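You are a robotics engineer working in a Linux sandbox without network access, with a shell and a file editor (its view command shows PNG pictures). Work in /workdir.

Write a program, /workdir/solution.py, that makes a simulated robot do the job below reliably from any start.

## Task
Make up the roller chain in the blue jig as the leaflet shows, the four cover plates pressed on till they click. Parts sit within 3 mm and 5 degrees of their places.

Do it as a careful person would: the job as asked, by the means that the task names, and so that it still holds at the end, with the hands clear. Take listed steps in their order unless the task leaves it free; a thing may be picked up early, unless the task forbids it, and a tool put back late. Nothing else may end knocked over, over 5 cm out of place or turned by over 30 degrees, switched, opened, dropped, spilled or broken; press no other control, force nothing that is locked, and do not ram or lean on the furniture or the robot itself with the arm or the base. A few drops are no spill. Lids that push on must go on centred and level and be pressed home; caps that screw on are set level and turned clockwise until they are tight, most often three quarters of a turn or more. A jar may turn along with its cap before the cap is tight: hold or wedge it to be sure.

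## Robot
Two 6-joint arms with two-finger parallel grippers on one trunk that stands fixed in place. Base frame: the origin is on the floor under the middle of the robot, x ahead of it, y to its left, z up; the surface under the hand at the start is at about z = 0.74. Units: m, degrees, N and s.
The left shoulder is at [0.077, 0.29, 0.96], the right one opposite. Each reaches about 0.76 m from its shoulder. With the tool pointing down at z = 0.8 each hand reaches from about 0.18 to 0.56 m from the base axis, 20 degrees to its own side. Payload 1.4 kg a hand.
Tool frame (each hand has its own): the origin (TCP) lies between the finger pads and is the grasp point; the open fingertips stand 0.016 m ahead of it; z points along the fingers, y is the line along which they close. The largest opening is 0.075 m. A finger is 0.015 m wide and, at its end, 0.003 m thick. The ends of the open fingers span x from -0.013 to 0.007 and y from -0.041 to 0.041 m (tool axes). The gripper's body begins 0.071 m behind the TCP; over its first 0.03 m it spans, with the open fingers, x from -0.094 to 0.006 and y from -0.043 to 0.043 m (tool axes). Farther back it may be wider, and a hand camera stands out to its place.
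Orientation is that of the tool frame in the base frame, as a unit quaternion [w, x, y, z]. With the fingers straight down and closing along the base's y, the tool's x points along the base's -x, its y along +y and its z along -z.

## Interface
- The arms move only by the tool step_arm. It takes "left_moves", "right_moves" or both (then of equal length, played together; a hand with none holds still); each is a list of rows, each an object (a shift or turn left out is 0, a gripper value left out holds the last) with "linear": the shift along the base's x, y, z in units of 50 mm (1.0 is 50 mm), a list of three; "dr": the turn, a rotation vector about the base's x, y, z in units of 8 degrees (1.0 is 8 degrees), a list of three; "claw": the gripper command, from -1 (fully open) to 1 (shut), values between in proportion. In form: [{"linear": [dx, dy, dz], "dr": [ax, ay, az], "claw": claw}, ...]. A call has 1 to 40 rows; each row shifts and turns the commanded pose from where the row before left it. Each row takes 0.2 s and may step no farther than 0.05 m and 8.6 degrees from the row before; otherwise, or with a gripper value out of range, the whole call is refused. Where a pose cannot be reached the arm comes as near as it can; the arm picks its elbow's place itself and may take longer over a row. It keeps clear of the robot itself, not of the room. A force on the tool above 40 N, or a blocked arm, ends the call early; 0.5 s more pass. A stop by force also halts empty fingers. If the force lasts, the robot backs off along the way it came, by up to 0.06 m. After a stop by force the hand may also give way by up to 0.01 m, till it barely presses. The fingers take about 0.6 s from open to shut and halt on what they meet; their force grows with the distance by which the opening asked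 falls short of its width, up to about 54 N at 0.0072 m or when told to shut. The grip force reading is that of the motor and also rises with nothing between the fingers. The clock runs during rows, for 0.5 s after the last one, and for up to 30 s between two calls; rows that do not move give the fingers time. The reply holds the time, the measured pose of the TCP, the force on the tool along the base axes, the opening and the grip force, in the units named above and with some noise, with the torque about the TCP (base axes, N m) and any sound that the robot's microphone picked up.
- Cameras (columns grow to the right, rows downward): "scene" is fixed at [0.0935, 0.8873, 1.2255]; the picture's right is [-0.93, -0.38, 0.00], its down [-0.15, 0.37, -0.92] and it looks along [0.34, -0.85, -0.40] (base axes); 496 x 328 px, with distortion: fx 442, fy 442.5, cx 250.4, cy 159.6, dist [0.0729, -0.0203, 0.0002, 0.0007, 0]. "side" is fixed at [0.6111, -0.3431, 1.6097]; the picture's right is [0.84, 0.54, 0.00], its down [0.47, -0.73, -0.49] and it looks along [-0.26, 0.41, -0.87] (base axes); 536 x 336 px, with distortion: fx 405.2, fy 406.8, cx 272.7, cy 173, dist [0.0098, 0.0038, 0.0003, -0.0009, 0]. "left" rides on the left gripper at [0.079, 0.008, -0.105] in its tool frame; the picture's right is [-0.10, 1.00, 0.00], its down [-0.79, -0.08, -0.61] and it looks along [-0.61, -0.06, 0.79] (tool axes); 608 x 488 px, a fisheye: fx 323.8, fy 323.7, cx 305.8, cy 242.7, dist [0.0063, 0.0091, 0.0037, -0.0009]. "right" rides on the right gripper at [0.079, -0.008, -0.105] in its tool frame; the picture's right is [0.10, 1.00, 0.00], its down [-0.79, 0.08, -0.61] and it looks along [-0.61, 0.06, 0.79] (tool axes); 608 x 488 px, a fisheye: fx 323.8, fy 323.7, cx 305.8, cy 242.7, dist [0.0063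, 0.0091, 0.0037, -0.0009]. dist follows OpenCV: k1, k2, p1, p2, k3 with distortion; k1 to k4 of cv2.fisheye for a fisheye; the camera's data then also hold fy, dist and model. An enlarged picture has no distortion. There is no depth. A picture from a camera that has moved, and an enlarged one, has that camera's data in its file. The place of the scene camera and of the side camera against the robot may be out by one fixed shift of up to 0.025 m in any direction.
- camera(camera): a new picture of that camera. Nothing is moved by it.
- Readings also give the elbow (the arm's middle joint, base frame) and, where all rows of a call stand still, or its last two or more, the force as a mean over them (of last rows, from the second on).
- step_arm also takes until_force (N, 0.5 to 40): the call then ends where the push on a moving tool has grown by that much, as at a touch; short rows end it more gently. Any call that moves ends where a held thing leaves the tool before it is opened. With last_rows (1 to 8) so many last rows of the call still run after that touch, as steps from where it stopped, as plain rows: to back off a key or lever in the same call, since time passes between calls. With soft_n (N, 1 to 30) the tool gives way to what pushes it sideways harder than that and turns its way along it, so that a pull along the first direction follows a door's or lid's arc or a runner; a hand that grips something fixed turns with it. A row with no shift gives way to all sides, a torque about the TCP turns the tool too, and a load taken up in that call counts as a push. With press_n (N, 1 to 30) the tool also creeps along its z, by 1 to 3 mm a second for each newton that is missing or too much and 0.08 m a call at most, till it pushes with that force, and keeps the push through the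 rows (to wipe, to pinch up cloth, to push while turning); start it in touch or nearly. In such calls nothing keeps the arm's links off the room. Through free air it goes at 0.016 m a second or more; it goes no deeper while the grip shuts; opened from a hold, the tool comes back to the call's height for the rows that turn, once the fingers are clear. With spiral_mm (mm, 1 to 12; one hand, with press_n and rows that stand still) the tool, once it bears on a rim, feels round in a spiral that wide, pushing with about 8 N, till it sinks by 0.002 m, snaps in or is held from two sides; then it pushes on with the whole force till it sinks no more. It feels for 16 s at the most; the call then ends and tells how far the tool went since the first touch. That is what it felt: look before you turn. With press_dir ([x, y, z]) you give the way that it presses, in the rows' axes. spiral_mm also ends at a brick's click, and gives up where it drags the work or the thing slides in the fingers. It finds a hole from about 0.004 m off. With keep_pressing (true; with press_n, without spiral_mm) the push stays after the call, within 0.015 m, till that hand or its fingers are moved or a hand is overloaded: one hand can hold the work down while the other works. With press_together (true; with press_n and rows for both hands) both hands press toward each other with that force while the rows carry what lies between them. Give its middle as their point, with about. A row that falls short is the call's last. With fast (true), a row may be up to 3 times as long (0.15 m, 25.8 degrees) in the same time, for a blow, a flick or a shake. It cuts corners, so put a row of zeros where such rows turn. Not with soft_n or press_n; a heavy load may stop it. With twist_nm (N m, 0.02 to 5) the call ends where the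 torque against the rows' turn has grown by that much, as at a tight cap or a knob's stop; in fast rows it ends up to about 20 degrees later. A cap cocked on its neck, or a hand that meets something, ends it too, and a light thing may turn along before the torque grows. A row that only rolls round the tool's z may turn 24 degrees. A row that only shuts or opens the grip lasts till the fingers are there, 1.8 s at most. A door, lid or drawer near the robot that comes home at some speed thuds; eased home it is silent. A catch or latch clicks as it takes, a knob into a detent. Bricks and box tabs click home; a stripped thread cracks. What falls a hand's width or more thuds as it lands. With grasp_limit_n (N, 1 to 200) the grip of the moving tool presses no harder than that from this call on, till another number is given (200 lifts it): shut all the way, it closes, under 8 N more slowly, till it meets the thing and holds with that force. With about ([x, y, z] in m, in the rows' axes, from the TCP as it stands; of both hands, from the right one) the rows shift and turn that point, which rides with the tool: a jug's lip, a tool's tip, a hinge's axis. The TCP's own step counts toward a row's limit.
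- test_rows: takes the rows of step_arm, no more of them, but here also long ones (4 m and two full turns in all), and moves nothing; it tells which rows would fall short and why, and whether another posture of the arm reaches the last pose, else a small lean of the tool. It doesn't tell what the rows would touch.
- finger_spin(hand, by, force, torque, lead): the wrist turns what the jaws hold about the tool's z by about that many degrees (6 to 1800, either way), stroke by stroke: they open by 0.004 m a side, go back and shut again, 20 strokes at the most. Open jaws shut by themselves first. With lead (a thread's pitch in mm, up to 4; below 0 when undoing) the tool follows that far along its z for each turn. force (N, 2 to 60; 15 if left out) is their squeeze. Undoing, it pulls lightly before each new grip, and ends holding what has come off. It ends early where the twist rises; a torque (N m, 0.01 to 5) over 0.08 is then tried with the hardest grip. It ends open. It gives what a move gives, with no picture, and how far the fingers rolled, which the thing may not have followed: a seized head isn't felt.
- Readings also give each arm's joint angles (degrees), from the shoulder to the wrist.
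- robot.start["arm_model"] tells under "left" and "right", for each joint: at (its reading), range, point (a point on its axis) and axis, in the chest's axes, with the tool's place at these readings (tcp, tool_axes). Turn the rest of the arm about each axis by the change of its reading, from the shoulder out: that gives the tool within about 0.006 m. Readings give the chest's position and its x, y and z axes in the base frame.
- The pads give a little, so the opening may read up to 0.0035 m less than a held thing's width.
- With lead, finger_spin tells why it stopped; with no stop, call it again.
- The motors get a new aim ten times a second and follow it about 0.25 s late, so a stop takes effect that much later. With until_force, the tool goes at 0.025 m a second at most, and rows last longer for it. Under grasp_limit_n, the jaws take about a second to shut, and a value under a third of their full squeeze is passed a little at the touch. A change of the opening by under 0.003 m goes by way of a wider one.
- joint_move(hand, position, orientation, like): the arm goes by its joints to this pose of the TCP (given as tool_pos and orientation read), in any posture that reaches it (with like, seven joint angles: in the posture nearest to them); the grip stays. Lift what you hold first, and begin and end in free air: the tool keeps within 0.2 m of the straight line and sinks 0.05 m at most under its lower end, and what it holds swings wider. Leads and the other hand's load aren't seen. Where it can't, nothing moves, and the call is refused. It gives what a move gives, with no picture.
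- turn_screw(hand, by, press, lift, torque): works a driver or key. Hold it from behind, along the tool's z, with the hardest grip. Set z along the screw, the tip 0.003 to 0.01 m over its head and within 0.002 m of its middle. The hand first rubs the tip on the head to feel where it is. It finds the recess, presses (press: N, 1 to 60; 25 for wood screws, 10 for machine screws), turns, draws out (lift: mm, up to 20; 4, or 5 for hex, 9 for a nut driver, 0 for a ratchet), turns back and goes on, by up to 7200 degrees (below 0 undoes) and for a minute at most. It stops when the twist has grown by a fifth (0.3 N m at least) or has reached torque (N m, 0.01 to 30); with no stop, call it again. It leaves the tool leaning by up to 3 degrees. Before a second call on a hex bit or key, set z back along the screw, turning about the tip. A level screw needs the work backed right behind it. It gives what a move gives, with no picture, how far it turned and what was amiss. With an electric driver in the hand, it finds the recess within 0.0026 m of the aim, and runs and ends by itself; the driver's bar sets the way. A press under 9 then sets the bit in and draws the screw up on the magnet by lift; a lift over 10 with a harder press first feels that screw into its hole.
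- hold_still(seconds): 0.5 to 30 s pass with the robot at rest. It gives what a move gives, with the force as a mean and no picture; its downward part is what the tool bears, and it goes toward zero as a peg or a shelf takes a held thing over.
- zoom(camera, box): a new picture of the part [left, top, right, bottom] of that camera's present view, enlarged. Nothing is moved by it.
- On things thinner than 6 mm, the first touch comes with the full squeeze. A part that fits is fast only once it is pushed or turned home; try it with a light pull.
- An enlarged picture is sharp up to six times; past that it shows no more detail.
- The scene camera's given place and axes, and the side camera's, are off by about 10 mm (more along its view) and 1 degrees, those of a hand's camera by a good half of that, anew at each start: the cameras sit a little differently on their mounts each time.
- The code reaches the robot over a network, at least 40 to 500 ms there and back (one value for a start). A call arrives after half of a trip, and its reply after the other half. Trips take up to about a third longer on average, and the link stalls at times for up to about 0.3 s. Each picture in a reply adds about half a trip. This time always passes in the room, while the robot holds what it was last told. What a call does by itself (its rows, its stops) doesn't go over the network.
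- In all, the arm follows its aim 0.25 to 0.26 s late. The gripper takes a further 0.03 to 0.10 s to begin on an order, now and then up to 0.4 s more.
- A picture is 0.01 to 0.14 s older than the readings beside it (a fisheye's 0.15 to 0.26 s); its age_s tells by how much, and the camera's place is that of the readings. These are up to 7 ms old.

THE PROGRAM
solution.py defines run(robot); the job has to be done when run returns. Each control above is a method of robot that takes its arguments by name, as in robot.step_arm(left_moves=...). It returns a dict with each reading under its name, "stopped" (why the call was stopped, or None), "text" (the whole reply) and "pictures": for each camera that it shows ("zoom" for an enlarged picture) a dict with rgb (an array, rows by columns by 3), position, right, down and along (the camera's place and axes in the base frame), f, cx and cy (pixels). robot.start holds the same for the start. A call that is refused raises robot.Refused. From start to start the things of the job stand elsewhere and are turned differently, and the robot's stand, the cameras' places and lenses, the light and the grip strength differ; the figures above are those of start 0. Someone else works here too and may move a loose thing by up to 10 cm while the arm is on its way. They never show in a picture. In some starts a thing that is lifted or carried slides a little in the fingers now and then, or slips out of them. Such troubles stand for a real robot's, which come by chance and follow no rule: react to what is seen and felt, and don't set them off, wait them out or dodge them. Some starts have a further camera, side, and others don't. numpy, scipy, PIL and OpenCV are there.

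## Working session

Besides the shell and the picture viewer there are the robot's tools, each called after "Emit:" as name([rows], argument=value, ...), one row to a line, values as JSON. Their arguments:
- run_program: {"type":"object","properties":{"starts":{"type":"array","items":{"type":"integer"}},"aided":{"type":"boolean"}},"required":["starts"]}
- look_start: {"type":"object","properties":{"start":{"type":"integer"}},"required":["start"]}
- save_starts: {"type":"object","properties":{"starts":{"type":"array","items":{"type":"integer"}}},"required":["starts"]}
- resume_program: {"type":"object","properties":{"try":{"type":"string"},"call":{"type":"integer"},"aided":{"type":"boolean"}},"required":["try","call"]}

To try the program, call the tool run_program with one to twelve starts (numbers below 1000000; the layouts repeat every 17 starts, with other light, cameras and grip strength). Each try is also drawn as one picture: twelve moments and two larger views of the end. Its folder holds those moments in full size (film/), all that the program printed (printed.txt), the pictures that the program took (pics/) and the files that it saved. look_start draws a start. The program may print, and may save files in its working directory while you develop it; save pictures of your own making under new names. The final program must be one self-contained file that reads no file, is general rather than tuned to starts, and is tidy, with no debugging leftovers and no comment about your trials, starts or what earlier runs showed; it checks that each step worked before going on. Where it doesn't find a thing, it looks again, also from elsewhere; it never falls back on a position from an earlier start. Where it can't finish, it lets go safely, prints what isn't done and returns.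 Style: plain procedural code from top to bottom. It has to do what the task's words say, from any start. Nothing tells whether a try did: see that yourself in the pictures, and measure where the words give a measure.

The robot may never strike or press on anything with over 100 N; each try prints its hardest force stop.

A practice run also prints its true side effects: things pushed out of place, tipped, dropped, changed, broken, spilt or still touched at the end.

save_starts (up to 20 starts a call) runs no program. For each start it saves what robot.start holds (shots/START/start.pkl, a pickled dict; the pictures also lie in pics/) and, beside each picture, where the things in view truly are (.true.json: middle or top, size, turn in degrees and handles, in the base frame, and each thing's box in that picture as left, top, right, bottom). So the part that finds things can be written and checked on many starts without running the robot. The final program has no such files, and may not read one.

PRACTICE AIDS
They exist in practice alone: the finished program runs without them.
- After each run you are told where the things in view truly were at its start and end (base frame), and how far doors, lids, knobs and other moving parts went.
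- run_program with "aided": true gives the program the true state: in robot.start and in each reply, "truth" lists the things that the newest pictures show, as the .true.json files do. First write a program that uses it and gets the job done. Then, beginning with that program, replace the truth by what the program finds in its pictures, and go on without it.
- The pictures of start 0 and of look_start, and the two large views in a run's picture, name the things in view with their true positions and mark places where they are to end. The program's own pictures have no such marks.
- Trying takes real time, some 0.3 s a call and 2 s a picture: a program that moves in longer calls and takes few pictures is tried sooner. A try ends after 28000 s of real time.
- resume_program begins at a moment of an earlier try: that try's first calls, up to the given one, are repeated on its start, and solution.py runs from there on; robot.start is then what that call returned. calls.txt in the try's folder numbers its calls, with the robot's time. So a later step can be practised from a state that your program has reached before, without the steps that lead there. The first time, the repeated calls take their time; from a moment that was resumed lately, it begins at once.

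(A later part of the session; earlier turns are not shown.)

```bash
cd /workdir && cat src/a_geometry.py src/b_shapes.py src/c_camera.py
```

```text
"""Makes up the roller chain in the blue jig. Lengths are in mm, angles in degrees, poses are 4x4 matrices."""
import re
from functools import cache
from itertools import product

import cv2
import numpy as np
from numpy.linalg import inv, norm
from scipy.optimize import linear_sum_assignment
from scipy.spatial.transform import Rotation

HANDS = ('left', 'right')
UP = np.array([0., 0., 1.])


# ---------------------------------------------------------------- poses

def rot(turn):
    return cv2.Rodrigues(np.radians(np.array(turn, float)))[0]


def turn_of(R):
    return np.degrees(Rotation.from_matrix(R[:3, :3]).as_rotvec())


def pose(R, p):
    T = np.eye(4)
    T[:3, :3], T[:3, 3] = R, p
    return T


def at(x, y, z, yaw=0):
    return pose(rot([0, 0, yaw]), [x, y, z])


def apply(T, points):
    return np.asarray(points) @ T[:3, :3].T + T[:3, 3]


def unit(v):
    return v / (norm(v, axis=-1, keepdims=True) + 1e-12)


def yaw_of(T):
    return np.degrees(np.arctan2(-T[0, 1], T[1, 1]))


def tilt_of(T):
    return np.degrees(np.arctan2(-T[2, 0], -T[2, 2]))


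def nudged(T, step, pivot=None):
    """T shifted by step[:3] and turned by step[3:] about the pivot (its own origin if none is given)."""
    pivot = T[:3, 3] if pivot is None else pivot
    R = rot(step[3:])
    return pose(R, pivot + step[:3] - R @ pivot) @ T


def gap(A, B):
    """The step that takes pose A to pose B."""
    return np.r_[B[:3, 3] - A[:3, 3], turn_of(B[:3, :3] @ A[:3, :3].T)]


def raised(T, height):
    return at(0, 0, height) @ T


def hand_pose(p, yaw, tilt):
    """Yaw 0 has the camera toward the robot; tilt leans the fingers away from the camera's side."""
    return pose(rot([0, 0, yaw]) @ rot([0, 180 - tilt, 0]), p)


# ---------------------------------------------------------------- the arms

SHOULDER = {'left': np.array([60., 300., 960.]), 'right': np.array([60., -300., 960.])}
UPPER_ARM, FOREARM = 264., 252.3


def arm(hand, T):
    """For a tool pose: the joint angles, a point on each joint's axis, the axes, and the arm's stretch."""
    x, z = T[:3, 0], T[:3, 2]
    wrist = T[:3, 3] - 166.5 * z - 43.4 * x
    out = unit((wrist - SHOULDER[hand]) * [1, 1, 0])
    across = np.array([-out[1], out[0], 0])
    link = unit(z - (z @ across) * across)
    shoulder, knuckle = SHOULDER[hand] + 20 * out, wrist - 74 * link
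    span = knuckle - shoulder
    stretch = norm(span)
    bend = np.arccos(np.clip((stretch ** 2 - UPPER_ARM ** 2 - FOREARM ** 2) / (2 * UPPER_ARM * FOREARM), -1, 1))
    lean = np.arctan2(span @ out, span[2]) - np.arctan2(FOREARM * np.sin(bend), UPPER_ARM + FOREARM * np.cos(bend))
    elbow = shoulder + UPPER_ARM * (np.sin(lean) * out + np.cos(lean) * UP)
    bend += np.radians(13.8)
    normal = np.cross(across, link)
    joints = np.degrees([np.arctan2(out[1], out[0]), lean, bend,
                         np.arctan2(link @ out, link[2]) % (2 * np.pi) - lean - bend,
                         np.arcsin(z @ across), np.arctan2(np.cross(normal, x) @ z, normal @ x)])
    points = np.array([SHOULDER[hand], shoulder, elbow, knuckle, wrist, wrist])
    return joints, points, np.array([UP, across, across, across, -normal, z]), stretch


def tool_reading(reply, hand):
    w, x, y, z = reply[hand + '_orientation']
    return pose(Rotation.from_quat([x, y, z, w]).as_matrix(), 1000 * np.array(reply[hand + '_tool_pos']))


# ---------------------------------------------------------------- shapes
# A thing's frame has its origin under its middle and y along its length; the jig's frame is the world's.
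# An edge model has one row for each point on an edge: the point, and the edge's direction there.

PIN, ROLLER, PLATE = 'pin link', 'roller link', 'cover plate'
HEIGHT = {PIN: 39.5, ROLLER: 28.8, PLATE: 4.}
LYING_ROLL = {PIN: 102.3, ROLLER: 90.}
POCKETS = (-96., -32., 32., 96.)
PLACES = {PIN: POCKETS, ROLLER: (-128., -64., 0., 64., 128.), PLATE: POCKETS}
POCKET_FLOOR, JIG_TOP, REST_TOP = 6.1, 10., 15.
SEAT = {PIN: POCKET_FLOOR, ROLLER: 10., PLATE: 38.9}
ENTRY = {PIN: JIG_TOP, ROLLER: POCKET_FLOOR + HEIGHT[PIN], PLATE: POCKET_FLOOR + HEIGHT[PIN]}
LET_GO = {PIN: 0., ROLLER: 13., PLATE: 5.}
LEAFLET_FOOT, LEAFLET_LEAN = 126., .4
TABLE_AREA = (-290, 250, -400, 470)


def loop(xy, z):
    along = unit(np.roll(xy, -1, 0) - np.roll(xy, 1, 0))
    return np.c_[xy, np.full(len(xy), z), along, np.zeros(len(xy))]


def ring(y, z, radius, count=20):
    angles = (np.arange(count) + .5) * 2 * np.pi / count
    return loop(np.c_[radius * np.cos(angles), y + radius * np.sin(angles)], z)


def line(a, b, count):
    a, b = np.array(a, float), np.array(b, float)
    return np.c_[a + (np.arange(count)[:, None] + .5) / count * (b - a), np.tile(unit(b - a), (count, 1))]


def polygon(corners, z, counts):
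    return np.vstack([line([*a, z], [*b, z], counts[i % len(counts)])
                      for i, (a, b) in enumerate(zip(corners, corners[1:] + corners[:1]))])


def rectangle(x0, x1, y0, y1, z, counts):
    return polygon([(x0, y0), (x1, y0), (x1, y1), (x0, y1)], z, counts)


def octagon(y, half_x, half_y, cut, z):
    half = [(half_x, half_y - cut), (half_x - cut, half_y), (cut - half_x, half_y), (-half_x, half_y - cut)]
    return polygon([(s * a, y + s * b) for s in (1, -1) for a, b in half], z, [3, 4, 3, 6])


@cache
def figure_eight(z, lobe=12.92, waist=9.12):
    """The outline that all side plates of the chain share."""
    fillet = (16 ** 2 + waist ** 2 - lobe ** 2) / (2 * (lobe - waist))
    joint = np.arctan2(16, waist + fillet)
    u = (np.arange(4) + .5) / 4 * joint
    v = (np.arange(11) + .5) / 11 * (np.pi / 2 + joint) - joint
    quarter = np.r_[np.c_[waist + fillet * (1 - np.cos(u)), fillet * np.sin(u)],
                    np.c_[lobe * np.cos(v), 16 + lobe * np.sin(v)]]
    half = np.r_[quarter, quarter[::-1] * [-1, 1]]
    return loop(np.r_[half, -half], z)


def faces(outline, eye):
    """Which points of an anticlockwise outline have their outer wall turned to the eye."""
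    return ((eye[:2] - outline[:, :2]) * np.c_[outline[:, 4], -outline[:, 3]]).sum(1) > 0


def flanks(y, radius, z0, z1, eye, count):
    """The two lines that bound an upright cylinder as seen from the eye."""
    toward, spread = np.arctan2(eye[1] - y, eye[0]), np.arccos(min(1, radius / np.hypot(eye[1] - y, eye[0])))
    feet = [(radius * np.cos(a), y + radius * np.sin(a)) for a in (toward - spread, toward + spread)]
    return [line([*foot, z0], [*foot, z1], count) for foot in feet]


def cylinders(kind, T=np.eye(4)):
    """A part's bulk as upright cylinders: x, y, radius, bottom, top. They are wider where the part leans."""
    def plate(z0, z1):
        return [(s * y, r, z0, z1) for s in (1, -1) for y, r in ((16, 13), (8, 10.2), (3, 9.2))]
    top = HEIGHT[kind]
    rows = plate(0, 4.7 if kind == ROLLER else 3.8)
    if kind == PIN:
        rows += [(y, 5.15, 3, top - .5) for y in (-16, 16)]
    if kind == ROLLER:
        rows += plate(24.1, 28.7) + [(y, 9.5, 4, 25) for y in (-16, 16)]
    y, radius, z0, z1 = np.array(rows, float).T
    middle = apply(T, np.c_[0 * y, y, (z0 + z1) / 2])
    lean, half = np.hypot(*T[:2, 2]), (z1 - z0) / 2
    rise = half * abs(T[2, 2]) + radius * lean
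    return np.c_[middle[:, :2], radius + half * lean, middle[:, 2] - rise, middle[:, 2] + rise]


def bulk_of(things, but=None):
    return np.vstack([np.zeros((0, 5))] + [cylinders(thing['kind'], thing['pose']) for thing in things if thing is not but])


@cache
def hull(kind):
    """Points that span a part."""
    top = [ring(y, HEIGHT[PIN], 5) for y in (-16, 16)] if kind == PIN else [figure_eight(HEIGHT[kind])]
    return np.vstack([figure_eight(0), figure_eight(3.8), *top])[:, :3]


@cache
def inner_points(kind):
    plates = [figure_eight(z)[::2, :3] * [.75, .9, 1] for z in ((2.4, 26.4) if kind == ROLLER else (2.,))]
    return np.vstack(plates + [line([0, y, 5], [0, y, 37], 12)[:, :3] for y in (-16, 16) if kind == PIN])


def rested(kind, R, x, y, floor=0.):
    """The pose of a part that is turned by R, has its middle over (x, y) and touches a floor."""
    middle = R @ [0, 0, HEIGHT[kind] / 2]
    return pose(R, [x - middle[0], y - middle[1], floor - (hull(kind) @ R[2]).min()])


def right_way_up(kind, T):
    """Roller links and plates are the same on both sides: of their two poses, the one that has z upward."""
    return T if kind == PIN or T[2, 2] > 0 else T @ pose(rot([0, 180, 0]), [0, 0, HEIGHT[kind]])


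def lean_of(kind, T):
    return np.degrees(np.arccos(min(1, T[2, 2] if kind == PIN else abs(T[2, 2]))))


def middle_of(thing):
    return apply(thing['pose'], [0, 0, HEIGHT[thing['kind']] / 2])


def hidden(points, eye, solids, shrink=.45):
    """Which points have one of the cylinders between them and the eye."""
    start, way = points[:, None], (eye - points)[:, None]
    low, high = np.sort([(level - start[..., 2]) / (way[..., 2] + 1e-9)
                         for level in (solids[:, 3] + shrink, solids[:, 4] - shrink)], 0)
    low = np.maximum(low, 0)
    offset = solids[:, :2] - start[..., :2]
    nearest = np.clip((offset * way[..., :2]).sum(-1) / ((way[..., :2] ** 2).sum(-1) + 1e-9), low, high)
    return ((low < high) & (norm(offset - nearest[..., None] * way[..., :2], axis=-1) < solids[:, 2] - shrink)).any(1)


def part_edges(kind, eye):
    """The edges that a part shows to an eye (given in the part's frame); rounded edges lie a little inside."""
    def side_plate(bottom, top):
        near = faces(figure_eight(0), eye)
        return [figure_eight(bottom)[near | (eye[2] < bottom)], figure_eight(top)[near | (eye[2] > top)]]

    edges = side_plate(.2, 4.7) + side_plate(24.1, 28.65) if kind == ROLLER else side_plate(.2, 3.73)
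    for y in (-16, 16):
        if kind == PIN:
            edges += flanks(y, 5.15, 6, 36, eye, 12) + [ring(y, 39.5, 3.88, 14), ring(y, 3.8, 5.15, 12)]
        if kind == ROLLER:
            edges += flanks(y, 9.5, 5.5, 23.5, eye, 7) + [ring(y, 28.65, 6.55), ring(y, .2, 6.55)]
        if kind == PLATE:
            edges += [ring(y, 3.73 if eye[2] > 2 else .2, 6.1)]
    edges = np.vstack(edges)
    return edges[~hidden(edges[:, :3], eye, cylinders(kind))]


def jig_outline(eye):
    outline = rectangle(-29.9, 29.9, -179.2, 179.2, JIG_TOP, [16, 70])
    outline[faces(outline, eye), 2] = 0
    return outline


def jig_edges(eye):
    """The jig's outline, its screws, and of each pocket the near rim and the foot of the far wall."""
    edges = [jig_outline(eye), ring(-169.25, 11.1, 4.2, 10), ring(169.25, 11.1, 4.2, 10)]
    for y in POCKETS:
        rim, floor = octagon(y, 14.1, 30.35, 6.2, JIG_TOP), octagon(y, 13.9, 29.85, 6.05, POCKET_FLOOR)
        edges.append(np.where(faces(rim, eye)[:, None], rim, floor))
    return np.vstack(edges)


def finger_edges(width):
    """The outline of both fingers' ends as the hand's camera sees it, in the tool's frame."""
    outline = np.array([(-47.3, 1.5, -35), (-28.6, .6, -10), (-16.8, 0, 3), (-5.9, 0, 16), (5, 0, 16), (5, 2.2, 16),
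                        (7, 2.3, 10), (7.3, 3.6, 3), (7.3, 4.9, -6), (9.1, 8.6, -22), (10.5, 18, -45)]) + [0, width / 2 + 1, 0]
    return np.vstack([line(a * side, b * side, count) for side in ([1, 1, 1], [1, -1, 1])
                      for a, b, count in zip(outline, outline[1:], (6, 6, 8, 6, 3, 5, 5, 5, 6, 6))])


def finger_bulk(width):
    """For each finger, points on its edges, in the tool's frame."""
    levels = np.array([(16, -6, 5, 2.5), (10, -11, 7, 3), (3, -17, 7, 4), (-8, -27, 7.5, 5.5), (-22, -38, 9, 9), (-40, -55, 10, 17),
                       (-56, -94, 11, 23)])
    finger = np.array([(x, width / 2 + y, z) for z, back, front, thick in levels
                       for x in np.linspace(back, front, 5) for y in (0, thick)])
    return finger, finger * [1, -1, 1]


# ---------------------------------------------------------------- pictures

def given_camera_pose(picture):
    return pose(np.array([picture['right'], picture['down'], picture['along']]).T, 1000 * picture['position'])


def pixels(picture, points):
    """Where points, given in the camera's axes, appear in a fisheye picture or an enlarged one."""
    x, y, z = np.moveaxis(points, -1, 0)
    if picture.get('model') == 'fisheye':
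        r = np.hypot(x, y) + 1e-9
        angle = np.arctan2(r, z)
        scale = angle * np.polyval([*picture['dist'][::-1], 1], angle * angle) / r
    else:
        scale = 1 / np.maximum(z, 1e-3)
    return np.stack([picture['f'] * x * scale + picture['cx'],
                     picture.get('fy', picture['f']) * y * scale + picture['cy']], -1)


def sample(image, uv):
    """The image's values at these pixel places; zero outside it."""
    flat = uv.reshape(-1, 2).astype(np.float32)
    padded = np.resize(flat, (len(flat) // 512 + 1, 512, 2))
    values = cv2.remap(image, padded, None, cv2.INTER_LINEAR)
    return values.reshape(-1, *image.shape[2:])[:len(flat)].reshape(*uv.shape[:-1], *image.shape[2:])


def prepared(picture, camera):
    """The picture with its camera's pose in the world and the images that the searches work on."""
    smooth = cv2.GaussianBlur(picture['rgb'].astype(np.float32), (0, 0), .7)
    white = np.percentile(smooth[::4, ::4].reshape(-1, 3), 80, axis=0)
    red, green, blue = np.moveaxis(smooth / white, -1, 0)
    brass = 200 * np.clip(((green - blue) / (red + .03) - .27) / .16, 0, 1).astype(np.float32)
    return dict(picture, pose=camera, smooth=smooth, white=white, brass=brass, clear=np.ones(brass.shape, np.uint8))


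def mask(picture, in_camera):
    """Strikes what these points span from the picture's clear part."""
    ahead = in_camera[in_camera[:, 2] > 10]
    if len(ahead):
        cv2.fillConvexPoly(picture['clear'], cv2.convexHull(pixels(picture, ahead).round().astype(np.int32)), 0)


def mask_gripper(picture, mount, width):
    body = np.array([(x, y, -56) for x in (-94, -40, 11) for y in np.linspace(-62, 62, 9)] + [(0, -62, -100), (0, 62, -100)])
    for bulk in (*finger_bulk(width), body):
        mask(picture, apply(inv(mount), bulk))
    if picture.get('model') == 'fisheye':
        v, u = np.indices(picture['clear'].shape)
        picture['clear'][np.hypot(u - picture['cx'], v - picture['cy']) > 1.08 * picture['f']] = 0
    picture['clear'] = cv2.erode(picture['clear'], np.ones((5, 5), np.uint8), borderValue=0)


def project(picture, T, edges):
    """Pixel places of the edges of a thing at pose T, and the normals of the edges in the picture."""
    C = inv(picture['pose']) @ T
    points = apply(C, edges[..., :3])
    uv = pixels(picture, points)
    along = unit(pixels(picture, points + .1 * edges[..., 3:] @ C[:3, :3].T) - uv)
    return uv, along[..., ::-1] * [-1, 1]


def eye_in(picture, T):
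    return apply(inv(T), picture['pose'][:3, 3])


def visible(picture, T, edges, solids):
    points = apply(T, edges[:, :3])
    in_camera = apply(inv(picture['pose']), points)
    seen = (sample(picture['clear'], pixels(picture, in_camera)) > 0) & (in_camera[:, 2] > 10)
    if len(solids):
        seen[seen] = ~hidden(points[seen], picture['pose'][:3, 3], solids)
    return edges[seen]


def edge_peaks(image, uv, normals, reach):
    """The steps in the image along each normal: how far off they lie, and their strength from 0 to 1."""
    steps = np.arange(-reach - 2, reach + 3)
    lines = uv[:, None] + steps[:, None] * normals[:, None]
    along = (normals[:, ::-1] * [1, -1])[:, None]
    values = np.mean([sample(image, lines + k * along) for k in (-1.2, 0, 1.2)], 0).reshape(len(uv), len(steps), -1)
    slope = norm(values[:, 2:] - values[:, :-2], axis=-1) / 2
    before, here, after = slope[:, :-2], slope[:, 1:-1], slope[:, 2:]
    peak = (here >= before) & (here > after)
    offsets = steps[2:-2] + np.where(peak, .5 * (before - after) / np.minimum(before - 2 * here + after, -1e-9), 0)
    contrast = here / (norm(values[:, 2:-2], axis=-1) + 50)
    return offsets, peak * contrast ** 2 / (contrast ** 2 + .03 ** 2)


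def evenly(normals):
    """Weights for edges with which each direction counts alike; edges that all run one way count little."""
    weights = 1 / ((normals @ normals.T) ** 8).sum(1)
    return weights / max(weights.sum(), 2.6)


def fit(picture, T, edges_at, spread, widths, pivot=None, image='smooth', step=np.zeros(6)):
    """Moves a thing from pose T till its edges lie on the picture's.

    edges_at(pose) gives the visible edges; spread is the covariance of the step (see nudged) that is expected, and
    widths are the distances in pixels over which edges attract in each round. Gives the pose, the step to it, that
    step's covariance and the share of the edges that were found: as it is (score), and with each direction of edge
    counting alike (even)."""
    prior, start = inv(spread), T
    pivot = T[:3, 3] if pivot is None else pivot
    for width in widths:
        T = nudged(start, step, pivot)
        edges = edges_at(T)
        if len(edges) < 20:
            return dict(pose=start, step=np.zeros(6), spread=spread, score=0., even=0., count=0)
        uv, normals = project(picture, T, edges)
        offsets, strength = edge_peaks(picture[image], uv, normals, int(3 * width) + 2)
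        slopes = np.stack([((project(picture, nudged(start, step + d, pivot), edges)[0] - uv) * normals).sum(1) / .01
                           for d in .01 * np.eye(6)], 1)
        change = np.zeros(6)
        for _ in range(5):
            match = strength * np.exp(-.5 * ((offsets - (slopes @ change)[:, None]) / width) ** 2)
            total = match.sum(1)
            weighted = slopes.T * (total / (total + .15) / (2 * width) ** 2)
            information = weighted @ slopes + prior
            change = np.linalg.solve(information, weighted @ ((match * offsets).sum(1) / (total + 1e-9)) - prior @ step)
        step = step + change
    return dict(pose=nudged(start, step, pivot), step=step, spread=inv(information), score=match.max(1).mean(),
                even=match.max(1) @ evenly(normals), count=len(edges))


def sigmas(*values):
    return np.diag(np.square(values, dtype=float))


def share_seen(picture, thing, things):
    """The share of a thing's edges that neither the gripper nor another thing hides."""
    edges = part_edges(thing['kind'], eye_in(picture, thing['pose']))
    return len(visible(picture, thing['pose'], edges, bulk_of(things, but=thing))) / len(edges)


def fit_part(picture, kind, T, spread, widths, solids=np.zeros((0, 5)), image='smooth'):
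    def edges_at(P):
        return visible(picture, P, part_edges(kind, eye_in(picture, P)), solids)
    return fit(picture, T, edges_at, spread, widths, apply(T, [0, 0, HEIGHT[kind] / 2]), image)
```

```bash
cd /workdir && cat src/d_calibration.py src/e_finding.py
```

```text
# ---------------------------------------------------------------- where the hands truly are
# The readings are some degrees off. Each hand keeps an estimate of its errors (six joint offsets, four sags under
# the arm's weight, the place of its base against the jig, the seat of its tool), which each sight of the jig improves.

ERROR_SIZES = np.r_[[2.] * 6, [1.] * 4, 20, 20, 8, .5, .5, 4, [1.5] * 3, [.6] * 3]
UNEXPLAINED = sigmas(1.5, 1.5, 1.5, .3, .3, .3)
DRIFT = sigmas(*np.r_[[.03] * 10, .6, .6, .6, [0] * 9])
TABLE_IN_BASE = 740.


def new_hand(name, start):
    reading, picture = tool_reading(start, name), start['pictures'][name]
    mount = inv(reading) @ given_camera_pose(picture)
    return dict(name=name, reading=reading, width=1000 * start[name + '_gripper_width'],
                given_mount=mount, mount=mount, lens=picture, origin=at(0, 0, -TABLE_IN_BASE),
                slack=np.zeros(6), found_jig=False, held=None, clicked=False, bearing=0.,
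                errors=np.zeros(len(ERROR_SIZES)), spread=sigmas(*ERROR_SIZES))


def true_tool(hand, reading, errors=None):
    """The tool's pose in the world when the arm gives this reading."""
    errors = hand['errors'] if errors is None else errors
    _, points, axes, _ = arm(hand['name'], reading)
    centres = np.array([points[1:3].mean(0), points[2:4].mean(0), points[4], apply(reading, [-30, 0, -80])])
    angles = errors[:6].copy()
    for i, usual in zip((1, 2, 3, 4), (1000, 500, 150, 70)):
        lever = [1.5, 1., .8, .8][i - 1:] @ (centres[i - 1:] - points[i])
        angles[i] += errors[5 + i] * (lever[0] * axes[i, 1] - lever[1] * axes[i, 0]) / usual
    T = reading @ nudged(np.eye(4), errors[16:])
    for i in reversed(range(6)):
        T = nudged(T, np.r_[0, 0, 0, angles[i] * axes[i]], points[i])
    return nudged(hand['origin'] @ T, errors[10:16], np.zeros(3))


def reading_for(hand, T, rounds=4):
    """The reading at which the tool is truly at T."""
    reading = inv(hand['origin']) @ T
    for _ in range(rounds):
        reading = reading @ inv(true_tool(hand, reading)) @ T
    return reading


def hand_picture(hand, raw):
    """A picture of the hand's camera, placed in the world."""
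    reading = given_camera_pose(raw) @ inv(hand['given_mount'])
    picture = prepared(dict(raw, reading=reading), true_tool(hand, reading) @ hand['mount'])
    mask_gripper(picture, hand['mount'], hand['width'])
    return picture


def fit_mount(hand, raw):
    """Finds the fingers in a picture, and so the camera's true place on the hand."""
    picture, edges = prepared(raw, hand['given_mount']), finger_edges(hand['width'])
    picture['dark'] = np.minimum(picture['smooth'], 130)
    tries = [fit(picture, np.eye(4), lambda T: edges, sigmas(5, 5, 5, .5, .5, .5), (5, 3, 2, 1.5, 1, 1), image='dark',
                 step=np.r_[hand['given_mount'][:3, :2] @ [across, down], 0, 0, 0])
             for across in (-5, 0, 5) for down in (-5, 0, 5)]
    best = max(tries, key=lambda result: result['score'])
    if best['score'] > .5:
        hand['mount'] = inv(best['pose']) @ hand['given_mount']
    return best


def blueness(picture):
    red, green, blue = np.moveaxis(picture['smooth'], -1, 0)
    return 200 * np.clip(((blue - red) / (blue + red + 20) - .12) / .2, 0, 1) * (blue > 1.1 * green)


def place_jig_roughly(hand, picture):
    """Sets the hand's world on the blue bar that the picture shows; False if it shows none."""
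    x, y = np.meshgrid(np.arange(-900, 900, 3.), np.arange(-900, 900, 3.))
    in_camera = apply(inv(picture['pose']), np.stack([x, y, 0 * x + 7], -1))
    blue = (sample(blueness(picture), pixels(picture, in_camera)) > 100) & (in_camera[..., 2] > 10)
    count, labels = cv2.connectedComponents(cv2.morphologyEx(blue.astype(np.uint8), cv2.MORPH_CLOSE, np.ones((5, 5))))
    for label in range(1, count):
        middle, size, angle = cv2.minAreaRect(np.c_[x[labels == label], y[labels == label]].astype(np.float32))
        if 300 < max(size) < 440 and 40 < min(size) < 100:
            yaw = (angle + (90 if size[0] > size[1] else 0) + 90) % 180 - 90
            hand['origin'] = inv(at(*middle, 0, yaw)) @ hand['origin']
            return True
    return False


def sight_jig(hand, picture, things):
    """Fits the jig, with the parts that lie in it, and improves the hand's errors by it.

    Gives the jig's pose as this picture shows it (the picture's own pose is improved too), or None."""
    def camera(errors):
        return true_tool(hand, picture['reading'], errors) @ hand['mount']

    def outline_at(T):
        return visible(picture, T, jig_outline(eye_in(picture, T)), solids)

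    def edges_at(T):
        seen = dict(picture, pose=inv(T) @ picture['pose'])
        edges = [jig_edges(seen['pose'][:3, 3])]
        for thing in (thing for thing in things if thing['placed']):
            own = part_edges(thing['kind'], eye_in(seen, thing['pose']))
            own = np.c_[apply(thing['pose'], own[:, :3]), own[:, 3:] @ thing['pose'][:3, :3].T]
            edges.append(own[own[:, 2] > JIG_TOP])
        return visible(seen, np.eye(4), np.vstack(edges), solids)

    solids, picture['blue'] = bulk_of(things), blueness(picture)
    hand['spread'] = hand['spread'] + DRIFT
    for _ in range(3):
        picture['pose'] = camera(hand['errors'])
        pivot = apply(picture['pose'], [0, 0, 130])
        lever = at(*pivot)
        slopes = np.stack([gap(lever, camera(hand['errors'] + d) @ inv(picture['pose']) @ lever) / .01
                           for d in .01 * np.eye(len(ERROR_SIZES))], 1)
        expected = slopes @ hand['spread'] @ slopes.T + UNEXPLAINED
        rough = fit(picture, np.eye(4), outline_at, expected, (12, 8, 5, 3), pivot, 'blue')
        starts = [rough['step']] + [np.r_[depth * picture['pose'][:3, 2], 0, 0, 0] for depth in range(-12, 9, 4)]
        fine = max((fit(picture, np.eye(4), edges_at, expected, (3, 2, 1.5, 1, 1, 1), pivot, step=step) for step in starts),
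                   key=lambda result: result['score'])
        if fine['score'] < .4 or fine['count'] < 80:
            return None
        gain = hand['spread'] @ slopes.T @ inv(expected)
        hand['errors'] = hand['errors'] - gain @ fine['step']
        if norm(fine['step'] * [1, 1, 1, 4, 4, 4]) < 8:
            break
    hand['spread'] = hand['spread'] + gain @ (fine['spread'] - expected) @ gain.T
    in_camera = inv(picture['pose']) @ fine['pose']
    picture['pose'] = camera(hand['errors'])
    return picture['pose'] @ in_camera


# ---------------------------------------------------------------- finding parts

def edge_field(picture, image, blur):
    """For each pixel, its edge strength times the cosine and sine of twice the edge's direction."""
    gx, gy = [np.atleast_3d(cv2.Sobel(picture[image], cv2.CV_32F, *order, scale=1 / 8)) for order in ((1, 0), (0, 1))]
    floor = (.035 * (norm(picture['smooth'], axis=-1) + 50)) ** 2
    field = np.stack([(gx * gx - gy * gy).sum(-1), 2 * (gx * gy).sum(-1)], -1)
    field *= (picture['clear'] / ((gx * gx + gy * gy).sum(-1) + floor))[..., None]
    return cv2.GaussianBlur(field.astype(np.float32), (0, 0), blur)


def lobe_edges(kind):
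    """What one end of a part shows, whichever way the part is turned, to an eye on the side of +x."""
    top = HEIGHT[kind]
    foot = ring(0, 1.5, 13, 14)
    foot = foot[foot[:, 0] > -5]
    if kind == PIN:
        return np.vstack([foot, ring(0, top - .5, 4.5, 6), *flanks(0, 5, 8, top - 2, np.array([1e3, 0]), 5)])
    if kind == ROLLER:
        return np.vstack([foot[foot[:, 0] > 3], ring(0, top, 13, 12), ring(0, top, 6, 8)])
    return np.vstack([ring(0, top / 2, 13, 12), ring(0, top, 5.5, 10)])


def plausible(picture, kind, T):
    """Whether a loose part could stand there, clear of the jig and the leaflet, and has its kind's colour."""
    x, y = abs(T[:2, 3])
    if (x < 40 and y < 188) or (T[0, 3] > LEAFLET_FOOT - 8 and y < 200) or norm(eye_in(picture, T)) > 490:
        return False
    face = figure_eight(HEIGHT[kind] if kind != PIN else 3.5)[:, :3] * [.75, .9, 1]
    face = visible(picture, T, face, cylinders(kind, T))
    if not len(face):
        return False
    uv = pixels(picture, apply(inv(picture['pose']) @ T, face))
    if kind == PLATE:
        return sample(picture['brass'], uv).mean() > 150 and norm(eye_in(picture, T)) < 400
    red, green, blue = np.median(sample(picture['smooth'], uv), 0) / picture['white']
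    return blue > .65 * red and (green > .3 if kind == PIN else green < .7)


def candidates(picture, kind, z, area, cell, most):
    """The likeliest poses of upright parts of a kind at height z in an area (x0, x1, y0, y1): two ends a pitch apart."""
    x, y = np.meshgrid(np.arange(area[0], area[1], cell), np.arange(area[2], area[3], cell))
    places, eye = np.stack([x, y, 0 * x + z], -1), picture['pose'][:3, 3]
    in_camera = apply(inv(picture['pose']), places + [0, 0, HEIGHT[kind] / 2])
    seen = (sample(picture['clear'], pixels(picture, in_camera)) > 0) & (in_camera[..., 2] > 10)
    if not seen.any():
        return []
    blur = max(.6, .5 * cell * picture['f'] / np.median(norm(in_camera[seen], axis=1)))
    field = edge_field(picture, 'brass' if kind == PLATE else 'smooth', blur)
    toward = unit((eye - places[seen]) * [1, 1, 0])
    axes = np.stack([toward, np.cross(UP, toward), 0 * toward + UP], 1)
    model, ends = lobe_edges(kind), np.zeros(x.shape, np.float32)
    for edge in model:
        uv, n = project(picture, np.eye(4), np.c_[places[seen] + edge[:3] @ axes, edge[3:] @ axes])
        ends[seen] += (sample(field, uv) * np.c_[n[:, 0] ** 2 - n[:, 1] ** 2, 2 * n[:, 0] * n[:, 1]]).sum(1) / len(model)
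    peaks = np.argwhere((ends == cv2.dilate(ends, np.ones((5, 5), np.uint8))) & (ends > .15))[:, ::-1]
    yaws = np.arange(0, 360, 3.)
    reach = 32 / cell * np.c_[-np.sin(np.radians(yaws)), np.cos(np.radians(yaws))]
    found = []
    for peak in peaks:
        other = sample(ends, peak + reach)
        i = other.argmax()
        middle = np.array([area[0], area[2]]) + cell * (peak + reach[i] / 2)
        found.append((min(ends[peak[1], peak[0]], 1.5 * other[i]) + other[i], at(*middle, z, yaws[i])))
    best = []
    for score, T in sorted(found, key=lambda item: -item[0]):
        if score > .3 and len(best) < most and all(norm(gap(T, B)[:3]) > 6 for B in best) and plausible(picture, kind, T):
            best.append(T)
    return best


def find_parts(picture):
    """The loose upright parts that a whole picture shows, the clearest first."""
    found = []
    for kind, z in ((PIN, 0), (ROLLER, 0), (PLATE, REST_TOP), (PLATE, 0)):
        for T in candidates(picture, kind, z, TABLE_AREA, 2., 8):
            result = fit_part(picture, kind, T, sigmas(3, 3, 2, .5, .5, 8), (2, 1.5, 1, 1, .8, .8))
            if result['score'] > .52 and result['count'] > 60 and plausible(picture, kind, result['pose']):
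                found.append(dict(kind=kind, pose=result['pose'], placed=False, score=result['score'],
                                  distance=norm(eye_in(picture, T))))
    parts = []
    for part in sorted(found, key=lambda part: -part['score']):
        if not any(overlap(picture, part, other) for other in parts):
            parts.append(part)
    return parts


@cache
def fallen_turns(kind):
    """The ways in which a part can lie on a floor or lean on something."""
    leans = {PIN: [(0, roll) for roll in (0, 80, 102, 122, -80, -102, -122)],
             ROLLER: [(0, roll) for roll in (0, 25, 65, 90, -25, -65)],
             PLATE: [(pitch, 0) for pitch in (0, 22, 50, -22, -50)] + [(0, 35), (0, -35)]}[kind]
    return [rot([0, 0, yaw]) @ rot([*lean, 0]) for lean in leans for yaw in range(0, 180, 12)]


def tiles_round(point, radius):
    """Tiles (x, y, floor) that cover the table, the jig and the chain's top round a point, up to the leaflet's foot."""
    return [(x, y, floor) for x in range(-255, TABLE_AREA[1], 30) for y in range(*TABLE_AREA[2:], 30)
            if np.hypot(x - point[0], y - point[1]) < radius and (x < LEAFLET_FOOT + 10 or abs(y) > 120)
            for floor in ((JIG_TOP, 40.) if abs(x) < 30 and abs(y) < 180 else (0.,))]


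def scan(picture, kind, things, point):
    """The likeliest poses of a part that has fallen near a point."""
    def place(points):
        return pixels(picture, apply(inv(picture['pose']), points))

    free = dict(picture, clear=picture['clear'].copy())
    for thing in (thing for thing in things if kind != PLATE or thing['kind'] == PLATE):
        mask(free, apply(inv(picture['pose']) @ thing['pose'], hull(thing['kind']) * 1.06))
    field = edge_field(free, 'brass' if kind == PLATE else 'smooth', picture['f'] / 200)
    grid = np.array([(x, y, 0) for x in np.arange(-14, 15, 2.8) for y in np.arange(-14, 15, 2.8)])
    found = []
    for tile in tiles_round(point, 230):
        middle = np.add(tile, [0, 0, 10])
        if norm(sample(field, place(middle + 1.6 * grid)), axis=1).mean() < .04:
            continue
        shifts, here = place(middle + grid) - place(middle), []
        for R in fallen_turns(kind):
            T = rested(kind, R, *tile)
            uv, n = project(picture, T, part_edges(kind, eye_in(picture, T))[::2])
            scores = (sample(field, uv + shifts[:, None]) * np.c_[n[:, 0] ** 2 - n[:, 1] ** 2, 2 * n.prod(1)]).sum(2) @ evenly(n)
            here.append((scores.max(), at(*grid[scores.argmax()]) @ T))
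        found += sorted(here, key=lambda item: -item[0])[:6]
    return [T for _, T in sorted(found, key=lambda item: -item[0])[:40]]


def coloured(picture, kind, T, solids):
    """Whether the picture has a kind's colour where a part at T would show."""
    uv = pixels(picture, apply(inv(picture['pose']) @ T, visible(picture, T, inner_points(kind), solids)))
    if len(uv) < 10:
        return False
    red, green, blue = (sample(picture['smooth'], uv) / picture['white']).T
    grey = (blue > .65 * red) & (blue < 1.8 * red + .05)
    return {PIN: grey, ROLLER: grey & (green < .7), PLATE: red > 1.1 * blue}[kind].mean() > .65


def believable(picture, part, things):
    """Whether a fitted part shows well enough, has its colour, and has room where it is."""
    return (share_seen(picture, part, things) > .5 and coloured(picture, part['kind'], part['pose'], bulk_of(things))
            and not sunk(part, things)
            and all(norm(middle_of(part) - middle_of(thing)) > 14 for thing in things if thing['kind'] == part['kind']))


def find_fallen(picture, kind, things, point):
    """Parts of a kind that aren't among the things and lie in any pose near a point, or over an empty place; the clearest first."""
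    solids, parts = bulk_of(things), []
    guesses = scan(picture, kind, things, point)
    for y, z, roll in product(empty_places(kind, PLACES[kind], things), np.arange(SEAT[kind], ENTRY[kind] + 1, 7), (-20, 0, 20)):
        guesses.append(at(0, y, z) @ pose(rot([0, roll, 0]), [0, 0, 0]))
    fits = [fit_part(picture, kind, T, sigmas(4, 4, 4, 12, 12, 12), (3, 2, 2, 1.5, 1, 1, .8, .8), solids) for T in guesses]
    for result in sorted(fits, key=lambda result: -result['even']):
        part = dict(kind=kind, pose=right_way_up(kind, result['pose']), placed=False, score=result['even'], distance=0.)
        if believable(picture, part, things) and not any(overlap(picture, part, other) for other in parts):
            parts.append(part)
    return parts


def sunk(part, things):
    """Whether a part would lie inside the table, the jig or a roller link."""
    points, solids = apply(part['pose'], hull(part['kind'])), bulk_of([thing for thing in things if thing['kind'] == ROLLER])
    x, y, z = points.T
    inside = np.minimum(solids[:, 2] - norm(points[:, None, :2] - solids[:, :2], axis=-1), solids[:, 4] - z[:, None])
    return (np.where((abs(x) < 26) & (abs(y) < 175), POCKET_FLOOR, -3) - z).max() > 4 or inside.max(initial=0) > 5


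def overlap(picture, one, other):
    """Whether two parts fill nearly the same place, or lie on nearly the same line of sight."""
    a, b = [middle_of(part) - picture['pose'][:3, 3] for part in (one, other)]
    return norm(a - b) < 26 or norm(np.cross(a, unit(b))) < 14


def update_map(picture, things):
    """Brings the list of things up to date with a whole picture."""
    found = find_parts(picture)
    for thing in [thing for thing in things if not thing['placed']]:
        same = [part for part in found if part['kind'] == thing['kind'] and apart(part, thing) < 22 and not astray(thing)]
        if same:
            found = [part for part in found if part is not same[0]]
            if same[0]['distance'] < max(thing['distance'] + 40, 320):
                thing.update(same[0], pose=same_way(same[0]['pose'], thing['pose']))
        elif norm(eye_in(picture, thing['pose'])) < 350:
            result = fit_part(picture, thing['kind'], thing['pose'], sigmas(4, 4, 2, 1, 1, 4), (4, 3, 2, 1.5, 1, 1),
                              bulk_of(things, but=thing))
            if result['score'] > .52 and result['count'] > 60:
                thing.update(pose=result['pose'], score=result['score'], distance=norm(eye_in(picture, thing['pose'])))
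            elif result['score'] < .4 and result['count'] > 90:
                forget(things, thing)
    things += [part for part in found if all(apart(part, thing) > 26 for thing in things)]


def seat_of(kind, y, things):
    """Where a part belongs in the jig; one that goes on pins follows where these truly stand."""
    ends = np.array([[0, y - 16], [0, y + 16]], float)
    pins = [apply(thing['pose'], [0, end, HEIGHT[PIN]])[:2] for thing in things
            if thing['placed'] and thing['kind'] == PIN and kind != PIN for end in (-16, 16)]
    shifts = [[pin - end for pin in pins if norm(pin - end) < 6] for end in ends]
    along = np.mean([shift[0][1] for shift in shifts if shift] or [0])
    a, b = [end + [shift[0][0] if shift else 0, along] for end, shift in zip(ends, shifts)]
    return at(*(a + b) / 2, SEAT[kind], np.degrees(np.arctan2(a[0] - b[0], b[1] - a[1])))


def nearest_seat(thing, things):
    y = min(PLACES[thing['kind']], key=lambda y: abs(y - thing['pose'][1, 3]))
    return same_way(seat_of(thing['kind'], y, things), thing['pose'])


def note_seating(picture, thing, things):
    """Marks whether a part that was measured in a picture lies in one of its places; a plate may still stand a little high.

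    A picture tells least about depth, so the part is first slid along the line of sight to where it suits that place best."""
    plate, sight = thing['kind'] == PLATE, unit(middle_of(thing) - picture['pose'][:3, 3])
    off, weights = gap(nearest_seat(thing, things), thing['pose']), sight * ([4, 4, 1] if plate else [1, 1, 9])
    slide = -sight * (off[:3] @ weights) / (sight @ weights)
    x, y, z = off[:3] + slide
    thing['placed'] = norm(slide) < 4.5 and np.hypot(x, y) < 2.5 and abs(z) < (5.5 if plate else 1.5) and abs(off[3:]).max() < 4.5
    if thing['placed']:
        thing['pose'] = at(*thing['pose'][:3, 3] + slide, yaw_of(thing['pose']))


def empty_places(kind, places, things):
    filled = [thing['pose'][1, 3] for thing in things if thing['placed'] and thing['kind'] == kind]
    return [y for y in places if all(abs(y - other) > 10 for other in filled)]


def on_jig(thing):
    x, y, _ = abs(middle_of(thing))
    return x < 38 and y < 185


def astray(thing):
    """Whether a loose part has fallen over or lies on the jig."""
    return not thing['placed'] and (lean_of(thing['kind'], thing['pose']) > 7 or on_jig(thing))


def same_way(T, other):
    """Of a part's pose and that pose turned end for end, the one nearer to the other."""
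    return T if T[:3, 1] @ other[:3, 1] > 0 else T @ at(0, 0, 0, 180)


def apart(one, other):
    return norm((middle_of(one) - middle_of(other))[:2])


def listed(thing, things):
    return any(other is thing for other in things)


def forget(things, thing):
    things[:] = [other for other in things if other is not thing]
```

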